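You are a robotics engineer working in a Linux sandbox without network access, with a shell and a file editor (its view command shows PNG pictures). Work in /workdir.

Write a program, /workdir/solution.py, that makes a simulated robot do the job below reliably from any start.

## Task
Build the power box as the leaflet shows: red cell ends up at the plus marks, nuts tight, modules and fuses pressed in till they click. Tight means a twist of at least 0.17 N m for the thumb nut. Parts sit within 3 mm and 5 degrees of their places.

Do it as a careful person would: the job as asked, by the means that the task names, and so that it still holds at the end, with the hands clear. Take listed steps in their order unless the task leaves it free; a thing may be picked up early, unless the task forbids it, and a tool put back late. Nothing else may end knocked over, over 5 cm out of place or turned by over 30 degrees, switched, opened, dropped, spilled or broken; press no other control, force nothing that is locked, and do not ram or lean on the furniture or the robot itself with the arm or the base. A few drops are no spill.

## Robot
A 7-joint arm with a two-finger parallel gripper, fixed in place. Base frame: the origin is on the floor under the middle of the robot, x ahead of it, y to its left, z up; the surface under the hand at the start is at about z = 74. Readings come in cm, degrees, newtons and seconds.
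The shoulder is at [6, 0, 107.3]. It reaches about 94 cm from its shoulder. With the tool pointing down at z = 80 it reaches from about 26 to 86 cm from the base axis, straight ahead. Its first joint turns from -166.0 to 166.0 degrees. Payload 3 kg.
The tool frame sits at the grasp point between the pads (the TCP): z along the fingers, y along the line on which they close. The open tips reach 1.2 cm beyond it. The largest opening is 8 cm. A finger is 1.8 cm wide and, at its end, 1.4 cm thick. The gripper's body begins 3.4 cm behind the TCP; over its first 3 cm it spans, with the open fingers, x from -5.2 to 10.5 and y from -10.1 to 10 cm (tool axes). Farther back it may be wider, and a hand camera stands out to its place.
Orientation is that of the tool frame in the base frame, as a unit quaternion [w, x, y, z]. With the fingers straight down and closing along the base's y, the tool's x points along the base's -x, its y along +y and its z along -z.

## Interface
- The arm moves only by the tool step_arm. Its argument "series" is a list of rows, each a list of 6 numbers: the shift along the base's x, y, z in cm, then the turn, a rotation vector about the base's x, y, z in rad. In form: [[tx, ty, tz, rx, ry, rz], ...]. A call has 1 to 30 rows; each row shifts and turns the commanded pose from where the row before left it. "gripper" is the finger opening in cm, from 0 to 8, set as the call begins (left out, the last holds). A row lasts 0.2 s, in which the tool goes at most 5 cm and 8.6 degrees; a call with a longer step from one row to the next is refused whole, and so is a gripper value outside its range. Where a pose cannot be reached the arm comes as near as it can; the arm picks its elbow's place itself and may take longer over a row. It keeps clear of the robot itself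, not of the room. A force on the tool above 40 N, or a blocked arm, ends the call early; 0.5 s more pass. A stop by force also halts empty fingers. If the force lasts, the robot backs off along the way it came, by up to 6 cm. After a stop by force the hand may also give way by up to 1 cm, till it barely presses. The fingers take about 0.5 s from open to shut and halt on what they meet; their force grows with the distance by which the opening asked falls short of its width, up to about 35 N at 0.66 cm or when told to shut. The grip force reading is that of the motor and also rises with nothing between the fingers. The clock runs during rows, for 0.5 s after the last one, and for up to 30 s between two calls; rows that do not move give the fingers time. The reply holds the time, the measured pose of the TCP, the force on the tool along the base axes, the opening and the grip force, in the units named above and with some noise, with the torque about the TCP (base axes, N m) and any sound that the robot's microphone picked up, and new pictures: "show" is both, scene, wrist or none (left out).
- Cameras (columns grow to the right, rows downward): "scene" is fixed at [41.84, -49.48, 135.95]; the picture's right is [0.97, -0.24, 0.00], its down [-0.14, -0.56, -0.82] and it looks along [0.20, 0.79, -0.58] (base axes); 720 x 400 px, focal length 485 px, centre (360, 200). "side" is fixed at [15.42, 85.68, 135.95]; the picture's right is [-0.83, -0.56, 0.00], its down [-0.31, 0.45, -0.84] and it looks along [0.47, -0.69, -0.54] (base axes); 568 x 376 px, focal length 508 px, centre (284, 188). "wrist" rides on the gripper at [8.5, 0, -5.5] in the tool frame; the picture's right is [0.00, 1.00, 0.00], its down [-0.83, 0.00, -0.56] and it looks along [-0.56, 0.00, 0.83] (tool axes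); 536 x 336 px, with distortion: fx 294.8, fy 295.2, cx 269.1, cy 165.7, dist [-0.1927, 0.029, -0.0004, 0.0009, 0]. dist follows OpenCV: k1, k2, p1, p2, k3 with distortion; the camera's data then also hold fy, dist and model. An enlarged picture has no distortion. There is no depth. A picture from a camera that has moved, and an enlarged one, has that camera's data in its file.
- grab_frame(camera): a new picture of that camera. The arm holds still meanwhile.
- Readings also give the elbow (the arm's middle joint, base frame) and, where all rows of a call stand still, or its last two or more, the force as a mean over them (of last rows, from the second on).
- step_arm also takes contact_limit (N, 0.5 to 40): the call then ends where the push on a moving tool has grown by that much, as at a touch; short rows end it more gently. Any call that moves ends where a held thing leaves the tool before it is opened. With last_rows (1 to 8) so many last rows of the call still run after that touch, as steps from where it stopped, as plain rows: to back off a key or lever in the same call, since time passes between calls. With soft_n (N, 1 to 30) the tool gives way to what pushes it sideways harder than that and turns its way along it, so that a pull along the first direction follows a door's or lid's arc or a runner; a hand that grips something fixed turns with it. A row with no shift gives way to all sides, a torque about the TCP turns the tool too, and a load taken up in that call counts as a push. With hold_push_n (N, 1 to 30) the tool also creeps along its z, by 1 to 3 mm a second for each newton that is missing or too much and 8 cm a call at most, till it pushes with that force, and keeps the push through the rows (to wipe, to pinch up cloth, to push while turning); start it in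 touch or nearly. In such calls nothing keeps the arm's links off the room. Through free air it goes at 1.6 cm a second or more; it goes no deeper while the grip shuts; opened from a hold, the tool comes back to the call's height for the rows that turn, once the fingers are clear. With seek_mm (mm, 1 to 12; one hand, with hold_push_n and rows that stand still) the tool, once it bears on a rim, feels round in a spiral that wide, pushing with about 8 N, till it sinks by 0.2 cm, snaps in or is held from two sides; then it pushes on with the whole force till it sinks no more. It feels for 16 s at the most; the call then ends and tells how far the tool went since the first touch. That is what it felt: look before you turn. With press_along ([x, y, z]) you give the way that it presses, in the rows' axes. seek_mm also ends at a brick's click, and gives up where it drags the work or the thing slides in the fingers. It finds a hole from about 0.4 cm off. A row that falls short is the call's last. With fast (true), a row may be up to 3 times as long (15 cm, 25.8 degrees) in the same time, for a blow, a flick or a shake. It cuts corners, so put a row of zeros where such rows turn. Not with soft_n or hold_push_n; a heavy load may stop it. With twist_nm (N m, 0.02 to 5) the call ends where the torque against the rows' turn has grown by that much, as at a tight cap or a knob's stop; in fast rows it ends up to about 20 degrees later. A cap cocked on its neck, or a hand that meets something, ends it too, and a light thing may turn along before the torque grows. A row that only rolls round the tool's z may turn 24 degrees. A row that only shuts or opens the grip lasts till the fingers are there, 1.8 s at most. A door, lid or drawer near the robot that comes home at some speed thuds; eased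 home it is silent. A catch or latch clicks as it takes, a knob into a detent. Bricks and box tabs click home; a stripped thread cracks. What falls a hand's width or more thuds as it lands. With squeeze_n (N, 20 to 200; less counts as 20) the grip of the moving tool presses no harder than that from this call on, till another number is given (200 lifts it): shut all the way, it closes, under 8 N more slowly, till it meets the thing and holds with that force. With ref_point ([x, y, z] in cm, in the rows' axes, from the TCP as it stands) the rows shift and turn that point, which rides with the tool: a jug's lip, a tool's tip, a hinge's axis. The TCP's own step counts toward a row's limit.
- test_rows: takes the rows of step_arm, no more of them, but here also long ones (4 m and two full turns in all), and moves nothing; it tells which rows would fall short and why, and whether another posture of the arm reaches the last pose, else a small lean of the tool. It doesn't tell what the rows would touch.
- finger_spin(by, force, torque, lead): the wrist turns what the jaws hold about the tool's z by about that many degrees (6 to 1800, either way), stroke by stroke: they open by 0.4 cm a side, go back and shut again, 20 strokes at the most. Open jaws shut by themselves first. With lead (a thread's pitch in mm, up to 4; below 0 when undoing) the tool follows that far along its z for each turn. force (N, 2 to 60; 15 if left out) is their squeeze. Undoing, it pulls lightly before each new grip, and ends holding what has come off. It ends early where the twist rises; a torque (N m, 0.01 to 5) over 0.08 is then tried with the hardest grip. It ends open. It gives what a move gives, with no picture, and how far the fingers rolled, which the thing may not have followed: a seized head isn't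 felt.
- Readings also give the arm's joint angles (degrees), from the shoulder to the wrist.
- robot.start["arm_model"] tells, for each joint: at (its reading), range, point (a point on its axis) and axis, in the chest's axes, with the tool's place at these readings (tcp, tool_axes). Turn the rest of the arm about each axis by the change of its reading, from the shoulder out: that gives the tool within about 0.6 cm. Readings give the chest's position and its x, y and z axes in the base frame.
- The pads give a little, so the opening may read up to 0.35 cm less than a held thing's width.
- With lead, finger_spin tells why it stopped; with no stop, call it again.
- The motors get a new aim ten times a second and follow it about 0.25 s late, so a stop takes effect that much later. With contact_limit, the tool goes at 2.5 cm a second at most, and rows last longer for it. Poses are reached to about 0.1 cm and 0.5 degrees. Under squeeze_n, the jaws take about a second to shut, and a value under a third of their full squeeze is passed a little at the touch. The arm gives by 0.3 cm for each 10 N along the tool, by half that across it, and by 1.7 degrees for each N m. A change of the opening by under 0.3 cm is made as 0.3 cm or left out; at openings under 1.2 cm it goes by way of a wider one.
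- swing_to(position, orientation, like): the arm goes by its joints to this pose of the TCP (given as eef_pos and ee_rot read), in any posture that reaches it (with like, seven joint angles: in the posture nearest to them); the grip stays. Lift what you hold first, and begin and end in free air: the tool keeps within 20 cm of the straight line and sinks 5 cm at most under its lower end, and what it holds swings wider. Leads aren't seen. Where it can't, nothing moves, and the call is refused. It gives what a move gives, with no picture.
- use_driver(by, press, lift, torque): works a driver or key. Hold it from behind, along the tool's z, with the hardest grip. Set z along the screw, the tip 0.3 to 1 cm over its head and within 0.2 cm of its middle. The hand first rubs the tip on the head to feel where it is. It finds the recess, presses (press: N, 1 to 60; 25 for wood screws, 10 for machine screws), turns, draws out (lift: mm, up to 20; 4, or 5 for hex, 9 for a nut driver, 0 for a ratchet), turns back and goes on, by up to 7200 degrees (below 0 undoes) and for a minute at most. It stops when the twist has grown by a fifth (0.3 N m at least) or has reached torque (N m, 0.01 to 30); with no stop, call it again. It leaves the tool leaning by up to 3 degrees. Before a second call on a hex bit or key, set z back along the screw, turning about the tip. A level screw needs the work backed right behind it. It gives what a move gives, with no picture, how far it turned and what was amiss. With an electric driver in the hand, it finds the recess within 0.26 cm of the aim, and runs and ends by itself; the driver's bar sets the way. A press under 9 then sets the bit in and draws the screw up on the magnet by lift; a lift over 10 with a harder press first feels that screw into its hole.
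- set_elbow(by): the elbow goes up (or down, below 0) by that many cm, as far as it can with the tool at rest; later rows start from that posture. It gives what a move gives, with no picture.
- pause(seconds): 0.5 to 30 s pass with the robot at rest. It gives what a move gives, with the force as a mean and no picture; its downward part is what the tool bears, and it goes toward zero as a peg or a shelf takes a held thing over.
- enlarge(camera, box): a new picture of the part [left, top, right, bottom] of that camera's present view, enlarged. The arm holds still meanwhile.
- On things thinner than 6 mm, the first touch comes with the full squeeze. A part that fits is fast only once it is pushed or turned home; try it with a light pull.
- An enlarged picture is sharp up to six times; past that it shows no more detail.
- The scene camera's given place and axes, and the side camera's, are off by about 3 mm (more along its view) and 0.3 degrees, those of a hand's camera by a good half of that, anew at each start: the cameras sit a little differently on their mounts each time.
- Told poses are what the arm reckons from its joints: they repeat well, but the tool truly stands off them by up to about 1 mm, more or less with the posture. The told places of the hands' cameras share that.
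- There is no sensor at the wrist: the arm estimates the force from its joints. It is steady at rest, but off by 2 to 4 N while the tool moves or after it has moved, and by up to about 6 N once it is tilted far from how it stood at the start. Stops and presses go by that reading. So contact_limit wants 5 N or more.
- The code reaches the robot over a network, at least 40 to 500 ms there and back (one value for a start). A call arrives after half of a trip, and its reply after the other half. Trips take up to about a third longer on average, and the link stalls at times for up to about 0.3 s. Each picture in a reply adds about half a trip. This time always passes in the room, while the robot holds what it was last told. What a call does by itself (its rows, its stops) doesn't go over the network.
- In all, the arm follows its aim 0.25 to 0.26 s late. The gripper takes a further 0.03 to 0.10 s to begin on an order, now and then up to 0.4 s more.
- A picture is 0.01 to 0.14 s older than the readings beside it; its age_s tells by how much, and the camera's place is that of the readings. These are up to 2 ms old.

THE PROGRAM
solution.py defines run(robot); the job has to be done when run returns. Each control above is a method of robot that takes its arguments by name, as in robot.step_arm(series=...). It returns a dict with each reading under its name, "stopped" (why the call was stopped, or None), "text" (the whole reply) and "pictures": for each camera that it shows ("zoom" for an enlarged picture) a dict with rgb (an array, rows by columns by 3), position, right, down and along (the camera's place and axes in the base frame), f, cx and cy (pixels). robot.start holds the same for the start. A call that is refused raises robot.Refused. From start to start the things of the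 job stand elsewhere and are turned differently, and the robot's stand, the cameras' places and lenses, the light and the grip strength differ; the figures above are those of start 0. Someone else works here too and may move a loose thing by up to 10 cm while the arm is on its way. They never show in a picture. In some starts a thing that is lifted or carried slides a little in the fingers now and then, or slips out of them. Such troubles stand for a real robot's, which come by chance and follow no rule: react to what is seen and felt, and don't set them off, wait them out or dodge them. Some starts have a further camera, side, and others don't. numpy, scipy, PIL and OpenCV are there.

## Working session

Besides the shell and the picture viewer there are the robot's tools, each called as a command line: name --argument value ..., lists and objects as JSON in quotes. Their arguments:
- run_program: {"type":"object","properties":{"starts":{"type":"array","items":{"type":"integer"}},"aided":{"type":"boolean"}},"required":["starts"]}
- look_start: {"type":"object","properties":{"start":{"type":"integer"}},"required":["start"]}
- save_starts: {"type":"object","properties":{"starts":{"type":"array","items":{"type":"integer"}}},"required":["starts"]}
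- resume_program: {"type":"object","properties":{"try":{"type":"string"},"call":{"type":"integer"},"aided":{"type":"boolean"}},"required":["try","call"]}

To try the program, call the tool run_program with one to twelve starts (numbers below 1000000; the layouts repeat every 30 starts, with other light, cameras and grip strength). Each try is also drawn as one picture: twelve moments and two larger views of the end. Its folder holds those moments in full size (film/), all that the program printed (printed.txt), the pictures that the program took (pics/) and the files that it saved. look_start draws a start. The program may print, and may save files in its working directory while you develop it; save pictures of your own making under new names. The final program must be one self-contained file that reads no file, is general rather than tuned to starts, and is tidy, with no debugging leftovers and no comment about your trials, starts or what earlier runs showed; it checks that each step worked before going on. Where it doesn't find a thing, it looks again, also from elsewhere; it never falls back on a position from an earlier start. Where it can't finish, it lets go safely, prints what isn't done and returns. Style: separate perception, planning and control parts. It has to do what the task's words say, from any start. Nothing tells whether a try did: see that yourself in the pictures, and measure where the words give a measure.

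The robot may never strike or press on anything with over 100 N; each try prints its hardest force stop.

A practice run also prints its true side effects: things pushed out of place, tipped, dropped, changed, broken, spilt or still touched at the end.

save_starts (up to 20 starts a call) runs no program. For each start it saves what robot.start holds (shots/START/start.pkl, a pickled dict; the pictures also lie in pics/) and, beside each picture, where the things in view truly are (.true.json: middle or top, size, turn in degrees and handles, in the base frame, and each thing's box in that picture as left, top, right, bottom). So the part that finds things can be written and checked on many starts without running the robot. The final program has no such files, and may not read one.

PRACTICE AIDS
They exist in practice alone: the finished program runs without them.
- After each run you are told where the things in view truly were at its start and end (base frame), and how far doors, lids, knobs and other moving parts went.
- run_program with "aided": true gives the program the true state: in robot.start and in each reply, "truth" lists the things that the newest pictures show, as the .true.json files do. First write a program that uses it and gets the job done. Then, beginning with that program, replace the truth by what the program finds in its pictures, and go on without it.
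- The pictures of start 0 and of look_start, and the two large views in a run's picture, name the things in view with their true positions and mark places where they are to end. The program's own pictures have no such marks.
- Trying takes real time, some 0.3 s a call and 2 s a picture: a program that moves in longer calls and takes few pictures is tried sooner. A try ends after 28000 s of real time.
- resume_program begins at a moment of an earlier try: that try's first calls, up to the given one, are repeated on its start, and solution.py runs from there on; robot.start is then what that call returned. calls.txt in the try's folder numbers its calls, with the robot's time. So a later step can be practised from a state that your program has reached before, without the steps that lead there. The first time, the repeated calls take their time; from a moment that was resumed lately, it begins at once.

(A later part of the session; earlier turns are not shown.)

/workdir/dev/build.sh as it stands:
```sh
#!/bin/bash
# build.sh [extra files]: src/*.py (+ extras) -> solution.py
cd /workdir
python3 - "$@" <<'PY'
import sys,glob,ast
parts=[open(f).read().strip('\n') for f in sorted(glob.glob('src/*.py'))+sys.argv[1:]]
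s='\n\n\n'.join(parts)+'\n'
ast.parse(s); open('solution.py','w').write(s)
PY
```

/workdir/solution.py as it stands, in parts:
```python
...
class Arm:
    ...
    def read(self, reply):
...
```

```bash
cd /workdir && cat dev/x_log.py dev/brief.sh dev/t_logs.py
```

```text
# ---- dev only: logging against the truth ----
import pickle, time, os, traceback, builtins
KN={'power box case':CASE,'battery cell':CELL,'copper link':LINK,'clamp plate':PLATE,'thumb nut':NUT,'usb module':USB,'lamp module':LAMP,'fuse holder':HOLDER,**{f.name:f for f in FUSES}}
class D: truth=[]; pics=[]; job=None; calls=0; t0=time.time(); last={}; time=0
def f2(v,n=2): return np.round(np.array(v,float),n).tolist()
LOG=[]
def say(*a):
    with open('log.txt','a') as fh: builtins.print(f'[{D.calls} {D.time:.0f}s]',*a,file=fh)
def print(*a):
    say(*a)
    if not str(a[0]).startswith('in place'): builtins.print(*a)
def spy(name):
    f=globals()[name]
    def g(*a,**k):
        r=f(*a,**k); LOG.append((name,r,a)); return r
    globals()[name]=g
for _n in ('fit','calibrate','held_pose','seated_pose','settled'): spy(_n)
def last(name): return [l[1] for l in LOG if l[0]==name][-1]
def true_of(kind,mid):
    T=[t for t in D.truth if KN.get(t['name']) is kind]
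    return min(T,key=lambda t:np.linalg.norm(t['centre']-mid)) if T else None
def err(kind,where,axes=np.eye(3)):
    mid=apply(where,kind.middle); t=true_of(kind,mid)
    if not t: return ''
    dy=wrapped(t['yaw']-heading(where[:3,0])) if kind.period and abs(where[2,2])>.9 else 0
    if kind.period==180: dy=wrapped(2*dy)/2
    return f"true-est {f2((t['centre']-mid)@axes)} tilt {t['tilt']}/{angle_between(where[:3,2],Z):.0f} dyaw {dy:.0f}"
def wrap(cls,name,before=None,after=None):
    f=getattr(cls,name)
    def g(self,*a,**k):
        LOG.clear()
        if before: before(self,*a,**k)
        r=f(self,*a,**k)
        if after: after(self,r,*a,**k)
        return r
    setattr(cls,name,g)
def snap(view,tag,parts=None):
    sc=D.job.scene; im=np.clip(view.rgb*1.3,0,255).astype(np.uint8)
    for part in parts or sc.parts:
        p=expected_edges(view,part.kind.solids,part.pose,sc.bodies(view,part),6.0)[0]
        for q in view.project(apply(part.pose,p)): cv2.circle(im,tuple((q*16).round().astype(int)),8,(255,0,255),-1,cv2.LINE_AA,4)
    cv2.imwrite(f'v{D.calls:04d}_{tag}.jpg',im[:,:,::-1],[1,88])
def a_update(sc,r,view,doubted=None):
    pickle.dump(dict(pic=D.pics[-1],before=D.bstate,doubted=D.before.index(doubted) if doubted else None,held=D.before.index(sc.held) if sc.held else None),open(f'upd{D.calls:04d}.pkl','wb'))
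    new=[p for p in sc.parts if p not in D.before]; gone=[p for p in D.before if p not in sc.parts]
    if (new or gone) and not (doubted and len(new)==len(gone)==1 and apart(new[0].pose,gone[0].pose)[0]<.3 and new[0].kind is gone[0].kind):
        say(' scene +',[(p.kind.name,f2(p.middle,0)) for p in new],'-',[(p.kind.name,f2(p.middle,0)) for p in gone]); snap(view,'scene')
        for n,r,a in LOG:
            if n=='settled' and any(a[1] is p.kind for p in gone): say('      ',a[1].name,f2(r[0][:3,3],1),round(r[0][2,2]),'sup',round(r[1],2))
    D.view=view
wrap(Scene,'update',lambda sc,*a,**k:(setattr(D,'before',list(sc.parts)),setattr(D,'bstate',dict(parts=[(p.kind.name,p.pose,p.seat,p.sharpness) for p in sc.parts],table=sc.table,foot=[],gain=D.job.arm.gain,mount=D.job.arm.mounting))),a_update)
wrap(Lookout,'calibrate',None,lambda s,r,*a:say('calibrated',r,'table',round(s.scene.table,2),f2(difference(np.eye(4),s.arm.mounting)*(1,1,1,57,57,57)),'sup',round(last('calibrate')[2],2),err(CASE,s.scene.case.pose)))
def a_next(s,r,part,seat):
    q,m,home=r
    if isinstance(m,Drag): say('PLAN drag',q.kind.name,f2(q.middle,1),f2(m.step,1),'pitch',round(pitch_of(m.tool)))
    else: say('PLAN',q.kind.name,f2(q.middle,1),'HOME' if home else f'stage {f2(m.target[:2,3],0)}',f'yaw {yaw_of(m.grasp.tool):.0f}>{yaw_of(m.path[-1]):.0f} pitch {pitch_of(m.grasp.tool):.0f}>{pitch_of(m.path[-1]):.0f} w {m.grasp.width} open {m.grasp.opening} level {max(p[2,3] for p in m.path)-74:.0f}',err(q.kind,q.pose))
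wrap(Strategy,'next_move',None,a_next)
wrap(Hand,'approach',None,lambda s,r,part,tool,*a:say(' hover corr',f2(apart(r,tool)),[round(r[1],2) for n,r,a in LOG if n=='settled' and a[1] is part.kind],err(part.kind,part.pose)))
wrap(Hand,'pick',None,lambda s,r,*a:say(' gap',s.arm.gap,f2(s.arm.force,1)))
def a_hold(s,view,*a):
    ax=s.arm.tool[:3,:3]; say(' hold: nominal',err(s.scene.held.kind,D.exp,ax))
    first,final=[l[1] for l in LOG if l[0]=='fit'][0],last('held_pose')
    for tag,(w,sup) in [('tight',first)]+[('slid',final)]*(final is not first):
        d=difference(D.exp,w); say('   ',tag,f2((apply(w,s.scene.held.kind.middle)-apply(D.exp,s.scene.held.kind.middle))@ax),f2(np.degrees(d[3:]@ax),1),'sup',round(sup,2),err(s.scene.held.kind,w,ax))
    view=view or View(D.pics[-1][0],s.arm.gap,s.arm.gain,s.arm.mounting)
    snap(view,'hold',[s.scene.held,s.scene.case]); pickle.dump((D.pics[-1],D.exp,s.scene.held.kind.name,s.arm.tool,s.arm.gain,s.arm.mounting,[(p.kind.name,p.pose) for p in s.scene.parts if p is not s.scene.held]),open(f'hold{D.calls:04d}.pkl','wb'))
wrap(Hand,'measure_hold',lambda s,*a:setattr(D,'exp',s.scene.held.pose),a_hold)
wrap(Scene,'refit_case',lambda s,v:setattr(D,'c0',s.case.pose),lambda s,r,v:(say('   case',f2(difference(D.c0,last('fit')[0])[[0,1,5]]*(1,1,57)),'sup',round(last('fit')[1],2),err(CASE,s.case.pose)),setattr(D,'view',v)))
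wrap(Hand,'ease_in',lambda s,*a:setattr(D,'c1',D.calls),lambda s,r,goal,seat:say(' ease_in',r,'calls',D.calls-D.c1,f2(difference(goal,s.arm.tool)[:3]),f2(s.arm.force,1)))
wrap(Hand,'inspect',None,lambda s,r,part,*a:(say(' inspect',f2(r),'sup',round(last('seated_pose')[1],2),err(part.kind,part.pose)),snap(D.view,'seated',[part,s.scene.case])))
wrap(Hand,'release',lambda s,**k:say(' release: tool-goal',f2(difference(D.target@s.scene.hold,s.arm.tool)*(1,1,1,57,57,57)),f2(s.arm.force,1)) if D.target is not None else None)
D.target=None
wrap(Hand,'set_down',lambda s,t:setattr(D,'target',t),lambda s,r,t:setattr(D,'target',None))
wrap(Hand,'press',lambda s,*a:setattr(D,'k',s.arm.clicks),lambda s,r,*a:say(' press',round(r,2),'clicks',s.arm.clicks-D.k))
wrap(Arm,'spin',None,lambda s,r,*a:say(' spin',r,[l for l in s.text.splitlines() if l.startswith(('fingers r','stopped','heard'))],f2(s.tool[:3,3]),f2(s.force,1)))
def b_move(job,seats,setbacks):
    sc=job.scene
    pickle.dump(dict(parts=[(p.kind.name,p.pose,p.seat,p.sharpness) for p in sc.parts],table=sc.table,foot=sc.footprints,van=sc.vanished,gain=job.arm.gain,mount=job.arm.mounting,
        left=[[(s.name,s.place) for s in st] for st in job.steps],plus=D.plus,calls=D.calls),open(f'state{D.calls:04d}.pkl','wb'))
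wrap(Job,'make_move',b_move)
_bs=build_steps
def build_steps(p): D.plus=p; return _bs(p)
_init=Job.__init__
def init(self,robot): D.job=self; _init(self,robot)
Job.__init__=init
_run=run
def instrument(robot):
    for name in ('step_arm','swing_to','enlarge','finger_spin','pause','set_elbow'):
        def g(_f=getattr(robot,name),_n=name,**kw):
            D.calls+=1; r=_f(**kw); D.time=r.get('time',D.time)
            if _n=='enlarge':
                D.truth=r.get('truth') or []; D.pics=[(r['pictures']['zoom'],D.job.arm.gap,D.truth)]
            else:
                for l in r['text'].splitlines():
                    if l.startswith(('heard','fingers r')) or l.startswith('stopped') and 'as much as was asked' not in l: say('   !',l[:150])
            return r
        setattr(robot,name,g)
def run(robot):
    instrument(robot); t=time.process_time()
    if RESUME:
        st=pickle.load(open(RESUME,'rb')); s0=pickle.load(open('/workdir/shots/0/start.pkl','rb'))
        s0.update({k:v for k,v in robot.start.items() if k!='pictures'}); robot.start=s0; D.calls=st['calls']
        def build(job):
            sc=job.scene; sc.table,sc.footprints,sc.vanished=st['table'],st['foot'],st['van']; job.arm.gain,job.arm.mounting=st['gain'],st['mount']
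            for n,w,seat,sh in st['parts']:
                p=sc.case if n=='case' else Part([k for k in KINDS if k.name==n][0],w); p.pose,p.seat,p.sharpness=w,seat,sh; sc.parts.append(p)
            job.steps=[[s for s in a if any(n==s.name and np.allclose(w,s.place) for n,w in b)] for a,b in zip(build_steps(st['plus']),st['left'])]
            if 'experiment' in globals(): return experiment(job)
            for seats in job.steps: job.take_step(seats)
        Job.build=build
    def loud(f):
        def g(*a):
            try: return f(*a)
            except (Trouble,DeadEnd,robot.Refused): raise
            except Exception: print(traceback.format_exc()); raise
        return g
    Job.make_move=loud(Job.make_move); Job.build=loud(Job.build); Hand.put_aside=loud(Hand.put_aside)
    try: _run(robot)
    except Exception: print(traceback.format_exc())
    say('END real',round(time.time()-D.t0),'cpu',round(time.process_time()-t))
RESUME=None
#!/bin/bash
# brief.sh run: the unusual lines of a run's log
awk '/setback|stopping|not done|Traceback|Error|END|calibrated|PLAN drag|! stopped|thud|crack|ease_in False|spin True/ || (/scene \+/ && !/\- \[\]/) || /ease_in True calls [3-9]/ {print substr($0,1,190)}' /workdir/runs/$1/log.txt
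import re,glob,sys
for f in sorted(glob.glob(f'/workdir/runs/{sys.argv[1]}_*/log.txt')):
    L=open(f).read().splitlines(); kind=None; cells=[]; run=f.split('/')[3]
    for i,l in enumerate(L):
        if 'PLAN' in l: kind=' '.join(l.split()[3:5]); plan=l
        if ' inspect ' in l and kind.startswith('cell'): m=re.search(r'tilt (\S+)',l); cells.append(m and m.group(1))
        if 'left the tool' in l:
            nxt=[m for m in L[i:i+8] if 'scene +' in m]
            print('    SLIP',run,l.split(';')[0].split(':')[0][:45],'|',' '.join(plan.split()[3:11]),'|',nxt and nxt[0].split('scene')[1][:60])
    tot=[]; t=0
    for l in L:
        m=re.search(r'! fingers rolled: ([\d.]+)',l)
        if m: t+=float(m.group(1))
        if ' spin ' in l: tot.append(int(t)); t=0
    print(run,*cells,'snaps',sum('snap' in l for l in L),tot,[l.split(']')[1].strip()[:40] for l in L if 'thud' in l or 'crack' in l or 'Traceback' in l or 'ease_in False' in l])
```

```bash
cd /workdir && dev/build.sh dev/x_log.py && python3 -c "import ast;ast.parse(open('solution.py').read())" && echo ok
```

```text
ok
```

run_program --starts '[66,104,123,151]' --aided true

```text
start 66: the program ran to its end; ended at 1204 s after 421 calls; force stops 1, the hardest at 47 N; side effects: none; picture: runs/042_start66/film.png
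truly, at the start (base frame, cm): power box case middle [76.6, 9.3, 79.8], turned -96.0 degrees; battery cell middle [70.3, 31.5, 77.5], turned -5.0 degrees; battery cell middle [80.1, 30.5, 77.5], turned -97.0 degrees; battery cell middle [65.5, 38.4, 75.6], turned -96.0 degrees; battery cell middle [72.1, 26.3, 77.5], turned -10.0 degrees; copper link middle [57.0, 0.2, 74.6], turned -55.0 degrees; copper link middle [60.7, 30.8, 74.6], turned -15.0 degrees; clamp plate middle [60.8, 11.0, 74.5], turned 76.0 degrees; thumb nut middle [57.3, 23.2, 74.8], turned 86.0 degrees; thumb nut middle [52.3, 11.4, 74.8], turned 53.0 degrees; yellow fuse middle [51.7, -11.4, 74.4], turned -114.0 degrees; green fuse middle [58.1, -20.5, 74.4], turned 92.0 degrees; orange fuse middle [59.4, -9.1, 74.4], turned 168.0 degrees; usb module middle [75.0, -9.8, 76.0], turned 115.0 degrees; lamp module middle [84.1, -9.8, 76.0], turned 134.0 degrees
truly, at the end (base frame, cm): power box case middle [76.6, 9.3, 79.8], turned -96.0 degrees; battery cell middle [79.2, 12.1, 79.0], turned -27.0 degrees; battery cell middle [79.8, 17.6, 79.0], turned -103.0 degrees; battery cell middle [74.7, 12.5, 79.0], turned -66.0 degrees; battery cell middle [75.2, 18.1, 79.0], turned -16.0 degrees; copper link middle [77.5, 17.9, 83.1], turned -96.0 degrees; copper link middle [76.9, 12.3, 83.1], turned -96.0 degrees; clamp plate middle [77.2, 15.0, 84.3], turned -95.0 degrees; thumb nut middle [77.4, 17.9, 85.6], turned 40.0 degrees; thumb nut middle [76.9, 12.3, 85.6], turned -63.0 degrees; yellow fuse middle [72.8, 6.9, 78.2], turned -96.0 degrees; green fuse middle [72.4, 3.4, 78.2], turned 84.0 degrees; orange fuse middle [72.1, -0.1, 78.2], turned 84.0 degrees; usb module middle [79.2, 5.3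, 77.5], turned -96.0 degrees; lamp module middle [78.6, 0.0, 77.5], turned 143.0 degrees; fuse holder middle [68.0, -13.5, 75.1], turned -90.0 degrees
the power box is built

start 104: the program ran to its end; ended at 1575 s after 670 calls; force stops 0; side effects: none; picture: runs/042_start104/film.png
truly, at the start (base frame, cm): 
truly, at the end (base frame, cm): power box case middle [70.5, 5.1, 79.8], turned -89.0 degrees; battery cell middle [68.0, 13.6, 79.0], turned 12.0 degrees; battery cell middle [68.2, 8.1, 79.0], turned -178.0 degrees; battery cell middle [72.6, 13.8, 79.0], turned -116.0 degrees; battery cell middle [72.7, 8.2, 79.0], turned -17.0 degrees; copper link middle [70.5, 8.1, 83.1], turned -89.0 degrees; copper link middle [70.4, 13.7, 83.1], turned 92.0 degrees; clamp plate middle [70.4, 10.9, 84.3], turned -88.0 degrees; thumb nut middle [70.3, 13.7, 85.6], turned -106.0 degrees; thumb nut middle [70.4, 8.1, 85.6], turned -175.0 degrees; yellow fuse middle [67.1, 2.2, 78.2], turned -89.0 degrees; green fuse middle [64.0, -32.0, 74.4], turned -133.0 degrees; orange fuse middle [67.2, -4.8, 78.2], turned -89.0 degrees; usb module middle [73.6, 1.5, 77.5], turned -89.0 degrees; lamp module middle [73.7, -3.9, 77.5], turned 15.0 degrees; fuse holder middle [63.0, -18.5, 75.1], turned -90.0 degrees
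setback: the views of the case do not agree
setback: the usb module is not where it was
setback: the green fuse is not where it was
setback: the green fuse is not where it was
setback: the green fuse is not where it was
setback: the green fuse is not where it was
setback: the green fuse is not where it was
setback: the green fuse is not where it was
setback: the green fuse is not where it was
setback: the green fuse is not where it was
setback: the green fuse is not where it was
setback: the green fuse is not where it was
setback: the green fuse is not where it was
setback: the green fuse is not where it was
setback: the green fuse is not where it was
setback: the green fuse is not where it was
setback: the green fuse is not where it was
setback: the green fuse is not where it was
setback: the green fuse is not where it was
setback: the green fuse is not where it was
setback: the green fuse is not where it was
setback: the green fuse is not where it was
setback: the green fuse is not where it was
setback: the green fuse is not where it was
setback: the green fuse is not where it was
setback: the green fuse is not where it was
setback: the green fuse is not where it was
setback: the green fuse is not where it was
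setback: the green fuse is not where it was
stopping: gave up on the green fuse
not done: the green fuse

start 123: the program ran to its end; ended at 1213 s after 482 calls; force stops 0; side effects: none; picture: runs/042_start123/film.png
truly, at the start (base frame, cm): 
truly, at the end (base frame, cm): power box case middle [66.0, -14.9, 79.8], turned -90.0 degrees; battery cell middle [63.6, -6.3, 79.0], turned -9.0 degrees; battery cell middle [68.2, -6.3, 79.0], turned -61.0 degrees; battery cell middle [63.7, -11.9, 79.0], turned 58.0 degrees; battery cell middle [68.3, -11.9, 79.0], turned -23.0 degrees; copper link middle [65.9, -6.4, 83.1], turned -90.0 degrees; copper link middle [66.0, -11.9, 83.1], turned 91.0 degrees; clamp plate middle [66.0, -9.1, 84.3], turned 91.0 degrees; thumb nut middle [66.0, -11.9, 85.6], turned -95.0 degrees; thumb nut middle [65.9, -6.3, 85.6], turned 51.0 degrees; yellow fuse middle [62.5, -17.8, 78.2], turned -90.0 degrees; green fuse middle [62.5, -21.3, 78.3], turned -90.0 degrees; orange fuse middle [62.5, -24.8, 78.2], turned -90.0 degrees; usb module middle [69.0, -18.6, 77.5], turned -89.0 degrees; lamp module middle [69.0, -24.0, 77.5], turned 68.0 degrees; fuse holder middle [63.0, -38.5, 75.1], turned -90.0 degrees
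the power box is built

start 151: the program ran to its end; ended at 1682 s after 596 calls; force stops 0; side effects: none; picture: runs/042_start151/film.png
truly, at the start (base frame, cm): 
truly, at the end (base frame, cm): power box case middle [69.4, 13.8, 79.8], turned -81.0 degrees; battery cell middle [65.8, 21.9, 79.0], turned -25.0 degrees; battery cell middle [70.2, 22.6, 79.0], turned 53.0 degrees; battery cell middle [66.6, 16.3, 79.0], turned -137.0 degrees; battery cell middle [71.1, 17.0, 79.0], turned 21.0 degrees; copper link middle [68.9, 16.8, 83.1], turned -82.0 degrees; copper link middle [68.0, 22.2, 83.1], turned 99.0 degrees; clamp plate middle [68.5, 19.5, 84.3], turned 100.0 degrees; thumb nut middle [68.9, 16.7, 85.6], turned 156.0 degrees; thumb nut middle [68.0, 22.2, 85.6], turned -105.0 degrees; yellow fuse middle [66.4, 10.4, 78.2], turned -81.0 degrees; green fuse middle [66.9, 7.0, 78.2], turned 99.0 degrees; orange fuse middle [67.5, 3.5, 78.2], turned -81.0 degrees; usb module middle [72.9, 10.6, 77.5], turned -80.0 degrees; lamp module middle [73.8, 5.2, 77.5], turned 13.0 degrees; fuse holder middle [70.3, -7.1, 75.1], turned -83.0 degrees
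setback: the copper link slipped out of the fingers
the power box is built
```

```bash
cd /workdir && python3 dev/t_logs.py '042'; dev/brief.sh 042_start104 | head -60; grep -n -i "green" runs/042_start104/log.txt | head -30
```

```text
042_start104 None None 180/180 0/0 snaps 4 [2325, 2, 2150, 1] []
042_start123 180/180 180/180 0/0 0/0 snaps 5 [2225, 1, 2094, 1] []
    SLIP 042_start151 [196 440s]    ! stopped in row 5 | copper link [87.5, 23.7, 74.8] HOME yaw -191>-262 |  + [('copper link', [82.0, 26.0, 75.0])] - []
042_start151 None None 180/180 0/0 snaps 5 [2222, 1, 2112, 1] []
042_start66 None 0/0 180/180 0/0 snaps 5 [2321, 1, 2170, 17] []
[11 15s] setback: the views of the case do not agree
[22 29s] calibrated [(-8.6, 2.3), (-3.0, -2.3)] table 74.17 [-0.11, -0.08, 0.52, 0.09, -0.05, 0.09] sup 0.69 
[162 306s]    ! stopped in row 3: it sank and bears again, or is held from two sides; the commanded pose is now the measured one
[162 306s]  ease_in True calls 3 [0.05, -0.08, -0.03] [-0.9, 0.9, 2.3]
[196 521s]    ! stopped: the twist at the wrist rose to the torque asked for
[197 533s]    ! stopped: the twist at the wrist rose to the torque asked for
[215 708s]    ! stopped: it turns too hard, or the strokes slip, at about 0.24 N m
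[216 721s]    ! stopped: the twist at the wrist rose to the torque asked for
[255 780s]  scene + [] - [('usb module', [72.0, -33.0, 76.0])]
[255 780s] setback: the usb module is not where it was
[435 1088s]  scene + [] - [('green fuse', [64.0, -32.0, 75.0])]
[435 1088s] setback: the green fuse is not where it was
[444 1108s]  scene + [] - [('green fuse', [64.0, -32.0, 75.0])]
[444 1108s] setback: the green fuse is not where it was
[453 1125s]  scene + [] - [('green fuse', [64.0, -32.0, 75.0])]
[453 1125s] setback: the green fuse is not where it was
[462 1147s]  scene + [] - [('green fuse', [64.0, -32.0, 75.0])]
[462 1147s] setback: the green fuse is not where it was
[471 1164s]  scene + [] - [('green fuse', [64.0, -32.0, 75.0])]
[471 1164s] setback: the green fuse is not where it was
[480 1184s]  scene + [] - [('green fuse', [64.0, -32.0, 75.0])]
[480 1184s] setback: the green fuse is not where it was
[489 1200s]  scene + [] - [('green fuse', [64.0, -32.0, 75.0])]
[489 1200s] setback: the green fuse is not where it was
[498 1221s]  scene + [] - [('green fuse', [64.0, -32.0, 75.0])]
[498 1221s] setback: the green fuse is not where it was
[507 1238s]  scene + [] - [('green fuse', [64.0, -32.0, 75.0])]
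[507 1238s] setback: the green fuse is not where it was
[516 1257s]  scene + [] - [('green fuse', [64.0, -32.0, 75.0])]
[516 1257s] setback: the green fuse is not where it was
[525 1275s]  scene + [] - [('green fuse', [64.0, -32.0, 75.0])]
[525 1275s] setback: the green fuse is not where it was
[534 1292s]  scene + [] - [('green fuse', [64.0, -32.0, 75.0])]
[534 1292s] setback: the green fuse is not where it was
[543 1313s]  scene + [] - [('green fuse', [64.0, -32.0, 75.0])]
[543 1313s] setback: the green fuse is not where it was
[552 1331s]  scene + [] - [('green fuse', [64.0, -32.0, 75.0])]
[552 1331s] setback: the green fuse is not where it was
[561 1350s]  scene + [] - [('green fuse', [64.0, -32.0, 75.0])]
[561 1350s] setback: the green fuse is not where it was
[570 1367s]  scene + [] - [('green fuse', [64.0, -32.0, 75.0])]
[570 1367s] setback: the green fuse is not where it was
[579 1387s]  scene + [] - [('green fuse', [64.0, -32.0, 75.0])]
[579 1387s] setback: the green fuse is not where it was
[588 1404s]  scene + [] - [('green fuse', [64.0, -32.0, 75.0])]
[588 1404s] setback: the green fuse is not where it was
[597 1422s]  scene + [] - [('green fuse', [64.0, -32.0, 75.0])]
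[597 1422s] setback: the green fuse is not where it was
[606 1442s]  scene + [] - [('green fuse', [64.0, -32.0, 75.0])]
[606 1442s] setback: the green fuse is not where it was
[615 1459s]  scene + [] - [('green fuse', [64.0, -32.0, 75.0])]
[615 1459s] setback: the green fuse is not where it was
[624 1481s]  scene + [] - [('green fuse', [64.0, -32.0, 75.0])]
[624 1481s] setback: the green fuse is not where it was
[633 1499s]  scene + [] - [('green fuse', [64.0, -32.0, 75.0])]
[633 1499s] setback: the green fuse is not where it was
[642 1518s]  scene + [] - [('green fuse', [64.0, -32.0, 75.0])]
[642 1518s] setback: the green fuse is not where it was
[651 1535s]  scene + [] - [('green fuse', [64.0, -32.0, 75.0])]
[651 1535s] setback: the green fuse is not where it was
5:[24 31s]  scene + [('fuse holder', [63.0, -18.0, 75.0]), ('cell', [71.0, 31.0, 78.0]), ('cell', [82.0, 17.0, 76.0]), ('cell', [53.0, 23.0, 78.0]), ('lamp module', [78.0, -16.0, 76.0]), ('cell', [65.0, 26.0, 78.0]), ('thumb nut', [60.0, 7.0, 75.0]), ('yellow fuse', [72.0, -16.0, 75.0]), ('thumb nut', [57.0, 12.0, 75.0]), ('orange fuse', [57.0, -10.0, 75.0]), ('green fuse', [70.0, -24.0, 75.0]), ('copper link', [80.0, 30.0, 75.0])] - []
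184:[370 967s] PLAN green fuse [70.0, -24.5, 74.6] stage [63.0, -33.0] yaw 17>47 pitch -0>-0 w 2.9 open 4.9 level 3 true-est [-0.01, 0.04, -0.22] tilt 90/90 dyaw 0
207:[432 1077s] PLAN green fuse [64.0, -32.1, 74.6] stage [62.0, -32.0] yaw -133>-105 pitch 30>-60 w 2.9 open 4.9 level 5 true-est [0.02, 0.07, -0.22] tilt 90/90 dyaw 0
208:[435 1088s]  scene + [] - [('green fuse', [64.0, -32.0, 75.0])]
209:[435 1088s]        green fuse [63.0, -33.2, 74.6] 0 sup 0.6
210:[435 1088s] setback: the green fuse is not where it was
211:[438 1094s]  scene + [('green fuse', [64.0, -32.0, 75.0])] - []
212:[441 1096s] PLAN green fuse [64.0, -32.1, 74.6] stage [62.0, -32.0] yaw -133>-105 pitch 30>-60 w 2.9 open 4.9 level 5 true-est [0.05, 0.11, -0.22] tilt 90/90 dyaw 0
213:[444 1108s]  scene + [] - [('green fuse', [64.0, -32.0, 75.0])]
214:[444 1108s]        green fuse [63.0, -33.2, 74.6] 0 sup 0.6
215:[444 1108s] setback: the green fuse is not where it was
216:[447 1114s]  scene + [('green fuse', [64.0, -32.0, 75.0])] - []
217:[450 1116s] PLAN green fuse [64.1, -32.1, 74.6] stage [62.0, -32.0] yaw -133>-105 pitch 30>-60 w 2.9 open 4.9 level 5 true-est [-0.07, 0.08, -0.22] tilt 90/90 dyaw 0
218:[453 1125s]  scene + [] - [('green fuse', [64.0, -32.0, 75.0])]
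219:[453 1125s]        green fuse [63.0, -33.2, 74.6] 0 sup 0.6
220:[453 1125s] setback: the green fuse is not where it was
221:[456 1130s]  scene + [('green fuse', [64.0, -32.0, 75.0])] - []
222:[459 1134s] PLAN green fuse [64.0, -32.1, 74.6] stage [62.0, -32.0] yaw -133>-105 pitch 30>-60 w 2.9 open 4.9 level 5 true-est [-0.04, 0.14, -0.22] tilt 90/90 dyaw 0
223:[462 1147s]  scene + [] - [('green fuse', [64.0, -32.0, 75.0])]
224:[462 1147s]        green fuse [63.0, -33.2, 74.6] 0 sup 0.6
225:[462 1147s] setback: the green fuse is not where it was
226:[465 1153s]  scene + [('green fuse', [64.0, -32.0, 75.0])] - []
227:[468 1156s] PLAN green fuse [64.1, -32.0, 74.6] stage [62.0, -32.0] yaw -133>-105 pitch 30>-60 w 2.9 open 4.9 level 5 true-est [-0.05, 0.02, -0.22] tilt 90/90 dyaw 0
228:[471 1164s]  scene + [] - [('green fuse', [64.0, -32.0, 75.0])]
229:[471 1164s]        green fuse [63.1, -33.1, 74.6] 0 sup 0.51
230:[471 1164s] setback: the green fuse is not where it was
231:[474 1170s]  scene + [('green fuse', [64.0, -32.0, 75.0])] - []
232:[477 1172s] PLAN green fuse [63.9, -32.1, 74.6] stage [62.0, -32.0] yaw -133>-105 pitch 30>-60 w 2.9 open 4.9 level 5 true-est [0.06, 0.07, -0.22] tilt 90/90 dyaw 0
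233:[480 1184s]  scene + [] - [('green fuse', [64.0, -32.0, 75.0])]
234:[480 1184s]        green fuse [63.0, -33.2, 74.6] 0 sup 0.6
```

```bash
cd /workdir && cat src/45_scene.py src/40_finding.py
```

```text
# ======================================================================================
# Perception: what is known of the scene
# ======================================================================================

class Part:
    """A thing with its pose. 'seat' is its pose in the case's frame once it is built in."""

    def __init__(self, kind, where):
        self.kind, self.pose, self.seat, self.sharpness = kind, where, None, 0.0

    @property
    def body(self):
        return self.kind.solids, self.pose

    @property
    def middle(self):
        return apply(self.pose, self.kind.middle)

    @property
    def upright(self):
        return self.pose[2, 2] > 0.9

    def surroundings(self, factor):
        """The corners of a box that is larger than the part by a factor."""
        return self.middle + factor * (apply(self.pose, self.kind.corners) - self.middle)


def rests_as_usual(kind, rest):
    """Whether a thing is commonly found resting this way; other ways need stronger evidence."""
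    return kind is CELL or rest is kind.rests[0] or kind in FUSES and rest is kind.rests[2]


def settled(view, kind, where, others, reach=0.4):
    """A resting thing's pose fitted to its edges, and their support."""
    turning = 8.0 if kind.period or abs(where[2, 2]) < 0.9 else 1e-3
    where, support = fit(view, kind.solids, where, (0.6, 0.6, 1e-3, 1e-3, 1e-3, turning), others, reach, within=0.07)
    return blades_matched(view, where, others) if kind in FUSES else where, support


class Scene:
    """The things on the table, kept up to date from the pictures.

    'held' is the part in the fingers, and 'hold' is the tool's pose in that part's frame.
    A thing that a picture fails to show may only be in glare: it stays in 'unconfirmed' till it is found again.
    """

    def __init__(self, table):
        self.table, self.parts, self.case = table, [], Part(CASE, np.eye(4))
        self.footprints, self.vanished, self.unconfirmed = [], [], []
        self.held, self.hold = None, None

    def of(self, kind):
        return [part for part in self.parts if part.kind is kind]

    def built(self):
        return [part for part in self.parts if part.seat is not None]

    def located(self):
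        """The things whose places are known; while the case is missing, so are the parts in it."""
        return [part for part in self.parts if part.seat is None or self.case in self.parts]

    def loose(self, kind):
        return [part for part in self.of(kind) if part.seat is None]

    def nearest(self, kind, point, within):
        near = [part for part in self.loose(kind) if np.linalg.norm(part.middle - point) < within]
        return min(near, key=lambda part: np.linalg.norm(part.middle - point), default=None)

    def missing(self):
        return [kind for kind in KINDS if len(self.of(kind)) < kind.count]

    def on_table(self, spots):
        """Which spots lie between the places where things have been seen to rest."""
        sides = ConvexHull(np.array(self.footprints)).equations
        return (spots @ sides[:, :2].T + sides[:, 2]).max(1) < 2.0

    def forget(self, part):
        self.parts.remove(part)
        self.vanished.append(part.middle)

    def track(self, tool):
        if self.held:
            self.held.pose = tool @ inverse(self.hold)

    def hidden_share(self, part, eye):
        """The share of a part that other things hide from a point."""
        points, hidden = apply(part.pose, part.kind.skin[::5]), False
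        for other in self.parts:
            local = inverse(other.pose)
            for solid in other.kind.body if other is not part else ():
                hidden = hidden | (solid.entry(apply(local, eye), (points - eye) @ other.pose[:3, :3]) < 1.0)
        return np.mean(hidden)

    def place_case(self, where):
        self.case.pose = where
        for part in self.built():
            part.pose = where @ part.seat

    def deck_round(self, place, reach):
        """The corners of a square on the case's top, round a place in the case's frame."""
        x, y = place[:2, 3]
        return apply(self.case.pose, [(x + a, y + b, DECK) for a in (-reach, reach) for b in (-reach, reach)])

    def build_in(self, part, place):
        part.seat, part.pose = place, self.case.pose @ place

    def bodies(self, view, but=None):
        """The bodies that may show in a view, with the fingers."""
        bodies = [view.fingers]
        for part in self.located():
            pixels = view.project(apply(part.pose, part.kind.corners))
            if part is not but and (pixels.max(0) > 0).all() and (pixels.min(0) < view.size).all():
                bodies.append(part.body)
        return bodies

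    def bases(self):
        """The things that a part may come to rest on, the highest first."""
        return [part for part in self.built() if part.kind is PLATE] + self.of(CASE) + self.of(HOLDER)

    def grounds(self, kind, rest):
        """The levels on which a thing may rest, each with the thing under it, or None for the table."""
        in_slot = kind in FUSES and rest[2, 2] > 0.9
        tops = {PLATE: PLATE_HEIGHT, CASE: DECK, HOLDER: HOLDER_FLOOR if in_slot else HOLDER_TOP}
        bases = self.bases() if kind in PORTABLE_KINDS else []
        return [(self.table, None)] + [(base.pose[2, 3] + tops[base.kind], base) for base in bases]

    def base_under(self, point):
        for base in self.bases():
            local = apply(inverse(base.pose), point)
            if (np.abs(local[:2]) < base.kind.corners.max(0)[:2]).all() and local[2] > -0.1:
                return base
        return None

    def has_room_for(self, kind, where):
        """Whether a thing could lie there without being inside a known one."""
        points, base = apply(where, kind.points[::4]), self.base_under(apply(where, kind.middle))
        return all(solid.distance(apply(inverse(part.pose), points)).min() > -0.45 for part in self.located()
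                   if part is not base and np.linalg.norm(part.middle - points[0]) < part.kind.radius + 2 * kind.radius
                   for solid in part.kind.body)

    def suspects(self, view, width, family, pixel):
        """The kinds that a patch of colour may belong to. Small things are looked for only once the case is known."""
        spot = view.on_level(pixel, self.table + 1.0)
        large = [kind for kind in LARGE_KINDS if not self.of(kind) and FAMILIES[family] == "yellow"]
        small = [kind for kind in KINDS if kind not in LARGE_KINDS and family in kind.families
                 and width < 2.5 * kind.radius and sum(part.kind is kind for part in self.built()) < kind.count]
        return large + (small if self.of(CASE) and view.scale(spot) > 6.0 and np.linalg.norm(spot[:2]) < 100.0 else [])

    def explanations(self, evidence, width, family, pixel):
        """Rough accounts of a patch of colour, the best first: (score, kind, pose, whether it rests as is usual)."""
        view, found = evidence.view, []
        for kind in self.suspects(view, width, family, pixel):
            for rest, (level, base) in [(rest, ground) for rest in kind.rests for ground in self.grounds(kind, rest)]:
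                if base is None or base in [self.base_under(view.on_level(pixel, level + up)) for up in (0.0, 2.0)]:
                    usual = level < self.table + 1.0 and rests_as_usual(kind, rest)
                    found += [(score, kind, where, usual)
                              for score, where in evidence.guesses(kind, rest, level, family, pixel)
                              if self.base_under(apply(where, kind.middle)) is base]
        return sorted(found, key=lambda guess: -guess[0] * (1.15 if guess[3] else 1.0))

    def plausible(self, evidence, kind, where, usual):
        """Whether a thing's colours match, enough of it shows, and it stands by itself."""
        quality, share = evidence.match(kind, where)
        least_share = 0.25 if kind in LARGE_KINDS else 0.55 if usual else 0.8
        return (quality > (0.15 if usual else 0.45) and share > least_share
                and evidence.clutter(kind, where) < 0.4 and self.has_room_for(kind, where))

    def identify(self, evidence, width, family, pixel):
        """The thing that best accounts for a patch of colour, or None."""
        view, guesses = evidence.view, self.explanations(evidence, width, family, pixel)
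        others, rated, fits = self.bodies(view), [], 0
        for score, kind, where, usual in guesses[:16]:
            if fits == 7 or rated and score < 0.75 * rated[0][1]:
                break
            if not self.plausible(evidence, kind, where, usual):
                continue
            if kind is USB and where[2, 2] > 0.9:
                where = sockets_matched(view, fit(view, USB.body, where, (0.5, 0.5) + (1e-3,) * 4, others)[0])
            fittings = [(part.kind.solids, where @ part.seat) for part in self.built() if kind is CASE]
            where, support = settled(view, kind, where, others + fittings, 0.3 + 0.04 * kind.radius)
            support += 0.4 * blade_evidence(view, where, others) if kind in FUSES else 0.0
            fits += 1
            if support > (0.3 if kind is LEAFLET else 0.55 if usual else 0.7):
                rated.append((score / guesses[0][0] + support + 0.15 * usual, score, Part(kind, where)))
        return max(rated, key=lambda entry: entry[0])[2] if rated else None

    def refit_case(self, view):
        """Corrects the case's pose from a close view; says whether it is still there."""
        freedom = (0.15, 0.15, 1e-3, 1e-3, 1e-3, 0.4)
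        where, support = fit(view, CASE.solids, self.case.pose, freedom, self.bodies(view, self.case), 0.3, within=0.09)
        if support < 0.36:
            return False
        self.place_case(where)
        return True

    def confirm(self, evidence, part):
        """Checks a known thing against a picture and refines its pose. None where too little of it shows."""
        view, others = evidence.view, self.bodies(evidence.view, part)
        evidence.discount(others)
        quality, share = evidence.match(part.kind, part.pose)
        sharpness = view.scale(part.middle) * share
        if share < (0.25 if part.kind in LARGE_KINDS else 0.7) or sharpness < 6.0 and part.kind not in LARGE_KINDS:
            return None
        finer = sharpness > min(0.8 * part.sharpness, 12.0)
        if quality > 0.5 and not finer:
            return True
        where, support = settled(view, part.kind, part.pose, others)
        quality = evidence.match(part.kind, where)[0]
        coloured = quality > 0.0 or part.kind is HOLDER and support > 0.65
        if coloured and support > (0.3 if part.kind is LEAFLET else 0.5):
            glare = support < 0.7 and part.sharpness > 12.0 and part.kind in PORTABLE_KINDS
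            if not glare and (finer or apart(where, part.pose)[0] > 0.3):
                part.pose, part.sharpness = where, sharpness
            self.footprints += list(apply(where, part.kind.corners[::7])[:, :2]) * (part.kind is not LEAFLET)
            return True
        return False if finer or quality < 0.0 else None

    def update(self, view, doubted=None):
        """Takes in a picture: drops what is no longer in its place and adds what is new.

        A doubted part is identified afresh; only if that fails is it checked as it was known.
        """
        evidence = Evidence(view, self.table)
        if doubted:
            self.parts.remove(doubted)
            self.discover(evidence)
            if not any(np.linalg.norm(part.middle - doubted.middle) < 1.8 for part in self.parts):
                self.parts.append(doubted)
        for part in [p for p in self.parts if p.seat is None and p is not self.held]:
            if self.confirm(evidence, part) is False:
                self.forget(part)
                self.unconfirmed.append(part)
            self.place_case(self.case.pose)
        self.discover(evidence)
        self.unconfirmed = [part for part in self.unconfirmed
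                            if part.kind in self.missing() and not self.nearest(part.kind, part.middle, 2.0)]

    def discover(self, evidence):
        """Adds the things that account for the colours which the known ones do not."""
        view, tried = evidence.view, []
        evidence.discount(self.bodies(view))
        for width, family, pixel in evidence.anchors()[:80]:
            spot = view.on_level(pixel, self.table)
            repeated = any(f == family and np.linalg.norm(s - spot) < 2.5 for f, s in tried)
            if repeated or not evidence.unexplained(family, pixel):
                continue
            tried.append((family, spot))
            part = self.identify(evidence, width, family, pixel)
            if part:
                if part.kind is CASE:
                    self.place_case(part.pose)
                    part, tried = self.case, []
                part.sharpness = view.scale(part.middle) * evidence.match(part.kind, part.pose)[1]
                self.parts.append(part)
                evidence.discount(self.bodies(view))

# ======================================================================================
# Perception: finding things by their colours and outlines
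# ======================================================================================

HUES = {"red": (-25, 12), "orange": (12, 35), "yellow": (33, 75), "green": (75, 175), "blue": (175, 270)}


def ramp(values, zero, one):
    return np.clip((values - zero) / (one - zero), 0.0, 1.0)


def white_balance(rgb):
    """The gain that makes the table, which fills most of the picture, mid-grey."""
    pixels = np.asarray(rgb, np.float32).reshape(-1, 3)
    shares = features(pixels)[:, :3]
    plain = np.abs(shares - np.median(shares, 0)).max(1) < 0.08
    return 105.0 / np.median(pixels[plain], 0)


def memberships(rgb, scale):
    """How surely each pixel belongs to each vivid family, from 0 to 1; 'scale' is in pixels to the cm."""
    hue, _, value = cv2.split(cv2.cvtColor(rgb, cv2.COLOR_RGB2HSV))
    hue = np.where(hue > 300.0, hue - 360.0, hue)
    vivid = ramp((value - rgb.min(2)) / (0.2 * value + 9.0), 0.7, 1.3)
    grey = (rgb.mean(2) * (1 - vivid)).astype(np.float32)
    wide = int(9.0 * scale) | 1
    cleared = cv2.morphologyEx(cv2.blur(grey, (3, 3)), cv2.MORPH_CLOSE, np.ones((wide, wide), np.uint8))
    table = cv2.blur(cleared, (wide // 2, wide // 2))
    dark = (1 - vivid) * ramp(rgb.mean(2) / np.maximum(table, 70.0), 0.77, 0.55)
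    tints = [vivid * ramp(hue, low - 3, low + 3) * ramp(hue, high + 3, high - 3) for low, high in HUES.values()]
    return np.stack([dark] + tints, -1).astype(np.float32)


class Evidence:
    """The colours of a picture that the things known so far do not explain."""

    def __init__(self, view, table):
        self.view, self.table = view, table
        scale = view.scale(view.on_level(view.size / 2, table))
        size = np.round(view.size * min(1.0, 9.0 / scale)).astype(int)
        self.shrink = size / view.size
        small = cv2.resize(view.rgb, tuple(size), interpolation=cv2.INTER_AREA)
        self.members = memberships(cv2.GaussianBlur(small, (0, 0), 0.6), scale * self.shrink[0])
        self.masks = {}

    def pixels(self, points):
        return (self.view.project(points) + 0.5) * self.shrink - 0.5

    def explained_by(self, solids, where):
        """How far each pixel is accounted for by one body. Things of many colours account for any."""
        key = (id(solids), where.tobytes())
        if key not in self.masks:
            taken = np.zeros(self.members.shape[:2], np.float32)
            for solid in solids:
                corners = apply(where, solid.vertices)
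                outline = cv2.convexHull(np.clip(self.pixels(corners) * 8, -1e5, 1e5).astype(np.int32))
                mask = np.zeros(taken.shape, np.uint8)
                cv2.fillConvexPoly(mask, outline, 1, shift=3)
                rim = self.view.scale(corners.mean(0)) * self.shrink[0] * (3.0 if solids is LEAFLET.solids else 0.4)
                cv2.polylines(mask, [outline], True, 1, int(np.clip(rim, 2, 60)), shift=3)
                family = FAMILIES.index(COLOURS[solid.colour][1])
                if family < VIVID:
                    taken = np.maximum(taken, mask * np.minimum(3 * self.members[..., family], 1))
                elif solid.colour not in ("grey", "steel"):
                    taken = np.maximum(taken, mask)
            self.masks[key] = (taken, solids)
        return self.masks[key][0]

    def discount(self, bodies):
        """Sets what each family gains at each pixel, given the bodies that are known."""
        taken = np.zeros(self.members.shape[:2], np.float32)
        for solids, where in bodies:
            taken = np.maximum(taken, self.explained_by(solids, where))
        self.free = np.pad(1 - taken, 1)
        plain = -0.5 * self.members.max(-1, keepdims=True)
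        gains = np.concatenate([2 * self.members - 1, plain, 0 * plain], -1)
        self.gains = np.pad(gains, ((1, 1), (1, 1), (0, 0))) * self.free[..., None]

    def rate(self, kind, poses):
        """For each pose: the area that matches less that which does not, the area open to view, and the whole."""
        poses = np.asarray(poses, np.float32)
        points = kind.skin @ poses[:, :3, :3].transpose(0, 2, 1) + poses[:, None, :3, 3]
        sight = np.einsum("mi,mij->mj", self.view.origin - points.mean(1), poses[:, :3, :3])
        areas = np.maximum(sight @ kind.normals.T, 0) / np.linalg.norm(sight, axis=1, keepdims=True)
        pixels = np.clip(self.pixels(points) + 1.5, 0, np.array(self.free.shape[::-1]) - 1).astype(int)
        column, row = pixels.transpose(2, 0, 1)
        matching, vivid = areas * self.gains[row, column, kind.families], areas * (kind.families < VIVID)
        return matching.sum(1), (vivid * self.free[row, column]).sum(1), vivid.sum(1)

    def match(self, kind, where):
        """How well the colours match where the thing is open to view (up to 1), and the share that is."""
        score, open_area, whole = [v[0] for v in self.rate(kind, [where])]
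        return score / max(open_area, 0.1 * whole), open_area / whole

    def clutter(self, kind, where):
        """The share of unexplained colour on a ring round a thing; high on floors, doors and drawings."""
        outline = cv2.convexHull(self.pixels(apply(where, kind.corners)).round().astype(np.int32) + 1)
        outside = np.ones(self.free.shape, np.uint8)
        cv2.fillConvexPoly(outside, outline, 0)
        away = cv2.distanceTransform(outside, cv2.DIST_L2, 3) / (self.view.scale(where[:3, 3]) * self.shrink[0])
        ring = self.gains[(away > 0.8) & (away < 2.5), VIVID]
        return -2 * ring.mean() if len(ring) else 1.0

    def anchors(self):
        """The middles of unexplained patches of colour, the widest first: (width, family, pixel)."""
        found = []
        for family in range(VIVID):
            depth = cv2.distanceTransform((self.gains[..., family] > 0.1).astype(np.uint8), cv2.DIST_L2, 5)
            depth = cv2.GaussianBlur(depth, (0, 0), 0.8)
            peaks = (depth >= cv2.dilate(depth, np.ones((9, 9), np.uint8))) & (depth > 1.2)
            for row, column in np.argwhere(peaks):
                pixel = (np.array([column, row]) - 0.5) / self.shrink - 0.5
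                spot = self.view.on_level(pixel, self.table + 1.0)
                width = 2 * depth[row, column] / (self.view.scale(spot) * self.shrink[0])
                if width > (0.25 if FAMILIES[family] == "blue" else 0.7) and spot[0] > 25.0:
                    found.append((width, family, pixel))
        return sorted(found, key=lambda anchor: -anchor[0])

    def unexplained(self, family, pixel):
        column, row = ((pixel + 0.5) * self.shrink + 1.0).astype(int)
        return self.gains[row, column, family] > 0.1

    def guesses(self, kind, rest, level, family, pixel):
        """Poses of a resting thing that put a family of colours on a pixel; one for each likely heading."""
        turning = 360 if abs(rest[2, 2]) < 0.9 else kind.period if kind is not USB else 0
        step = float(np.clip(40.0 / kind.radius, 5.0, 15.0))
        keys, normals = kind.skin[kind.families == family], kind.normals[kind.families == family]
        eye, ray, best = self.view.origin, self.view.rays(pixel), []
        for yaw in np.arange(0.0, max(turning, 1.0), step):
            start = shift(z=level) @ turn(Z, yaw) @ rest
            facing = apply(start, keys[normals @ start[:3, :3].T @ ray < 0])
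            facing = facing[::max(1, len(facing) // int(12 + 3 * kind.radius if turning else 100))]
            if len(facing):
                poses = np.repeat(start[None], len(facing), 0)
                poses[:, :3, 3] += eye + np.outer((facing[:, 2] - eye[2]) / ray[2], ray) - facing
                scores = self.rate(kind, poses)[0]
                best.append((scores.max(), yaw, poses[scores.argmax()]))
        chosen = []
        for score, yaw, where in sorted(best, key=lambda guess: -guess[0]):
            if score > 0 and len(chosen) < 4 and all(abs(wrapped(yaw - other)) > 50 for other, _ in chosen):
                chosen.append((yaw, where))
        return [self.climb(kind, where, step if turning else 0.0) for _, where in chosen]

    def climb(self, kind, where, angle):
        """Slides and turns a pose to the best match nearby: (score, pose)."""
        moves = np.array(list(itertools.product((0, -1, 1), (0, -1, 1), (0, -1, 1) if angle else (0,))))
        size, middle = 1.0, apply(where, kind.middle)
        for _ in range(12):
            poses = np.repeat(where[None], len(moves), 0)
            turns = Rotation.from_euler("z", 0.5 * size * angle * moves[:, 2:], degrees=True).as_matrix()
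            poses[:, :3, 3] -= middle
            poses[:, :3] = turns @ poses[:, :3]
            poses[:, :3, 3] += middle + np.c_[moves[:, :2], np.zeros(len(moves))] * size * (0.2 + 0.05 * kind.radius)
            scores = self.rate(kind, poses)[0]
            where, size = poses[scores.argmax()], size * (0.5 if scores.argmax() == 0 else 1.0)
            middle = apply(where, kind.middle)
            if size < 0.3:
                break
        return scores.max(), where


def blade_evidence(view, where, others):
    """Whether a fuse's bare blades lie where the pose has them: from about -0.4 to 1."""
    sides = [(0.0, side * y, z) for side in (-1, 1) for y in (0.36, 1.16) for z in np.linspace(0.1, 0.9, 7)]
    tips = [(0.0, side * y, 0.0) for side in (-1, 1) for y in np.linspace(0.45, 1.05, 6)]
    across = np.array([Y] * len(sides) + [Z] * len(tips)) * max(0.1, 1.2 / view.scale(where[:3, 3]))
    pixels = view.project(apply(where, [sides + tips + k * across for k in (-3, -1, 1, 3)]))
    hit = trace(view, pixels.reshape(-1, 2), [(FUSES[0].body[-1:], where)] + list(others))[0].reshape(4, -1)
    bare = ((hit < 0) & view.shows(pixels, 3)).all(0)
    a, b, c, d = sample(view.features[..., 3], pixels)
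    evidence = np.mean(bare * (np.minimum(np.abs(c - b - (d - a) / 3) / 0.04, 1.4) - 0.4))
    if where[2, 2] < -0.9:
        colours = sample(view.rgb, view.project(apply(where, [tips + x * X for x in (-0.22, -0.08, 0.0, 0.08, 0.22)])))
        pale = colours.min(-1) > np.maximum(0.5 * colours.max(-1), 45.0)
        striped = pale[1:4].any(0) & ~pale[0] & ~pale[4]
        evidence += np.mean((hit[1, len(sides):] == 0) * np.where(striped, 1.0, -0.4))
    return evidence


def blades_matched(view, where, others):
    """A lying fuse's pose, turned end for end if from above its blades show on the other side of its body."""
    middle = apply(where, FUSES[0].body[-1].vertices.mean(0))
    other = shift(*middle) @ turn(Z, 180) @ shift(*-middle) @ where
    if abs(where[2, 2]) > 0.5 or angle_between(view.origin - middle, Z) > 50.0:
        return where
    return other if blade_evidence(view, other, others) > blade_evidence(view, where, others) + 0.25 else where


def sockets_matched(view, where):
    """The USB module's pose, turned about its axis till its sockets match the picture best."""
    grid = np.mgrid[-0.9:0.9:37j, -0.9:0.9:37j].reshape(2, -1).T
    points, shade = np.c_[grid, np.full(len(grid), MODULE_HEIGHT)], np.full(len(grid), 0.5)
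    for solid in USB.solids[2:]:
        shade[((grid >= solid.low[:2]) & (grid <= solid.high[:2])).all(1)] = 1.5 if solid.colour == "white" else 0.0
    poses = [where @ turn(Z, yaw) for yaw in range(0, 360, 4)]
    seen = sample(view.rgb.mean(2), view.project([apply(p, points) for p in poses]))
    return poses[np.argmax(seen @ (shade - shade.mean()))]
```

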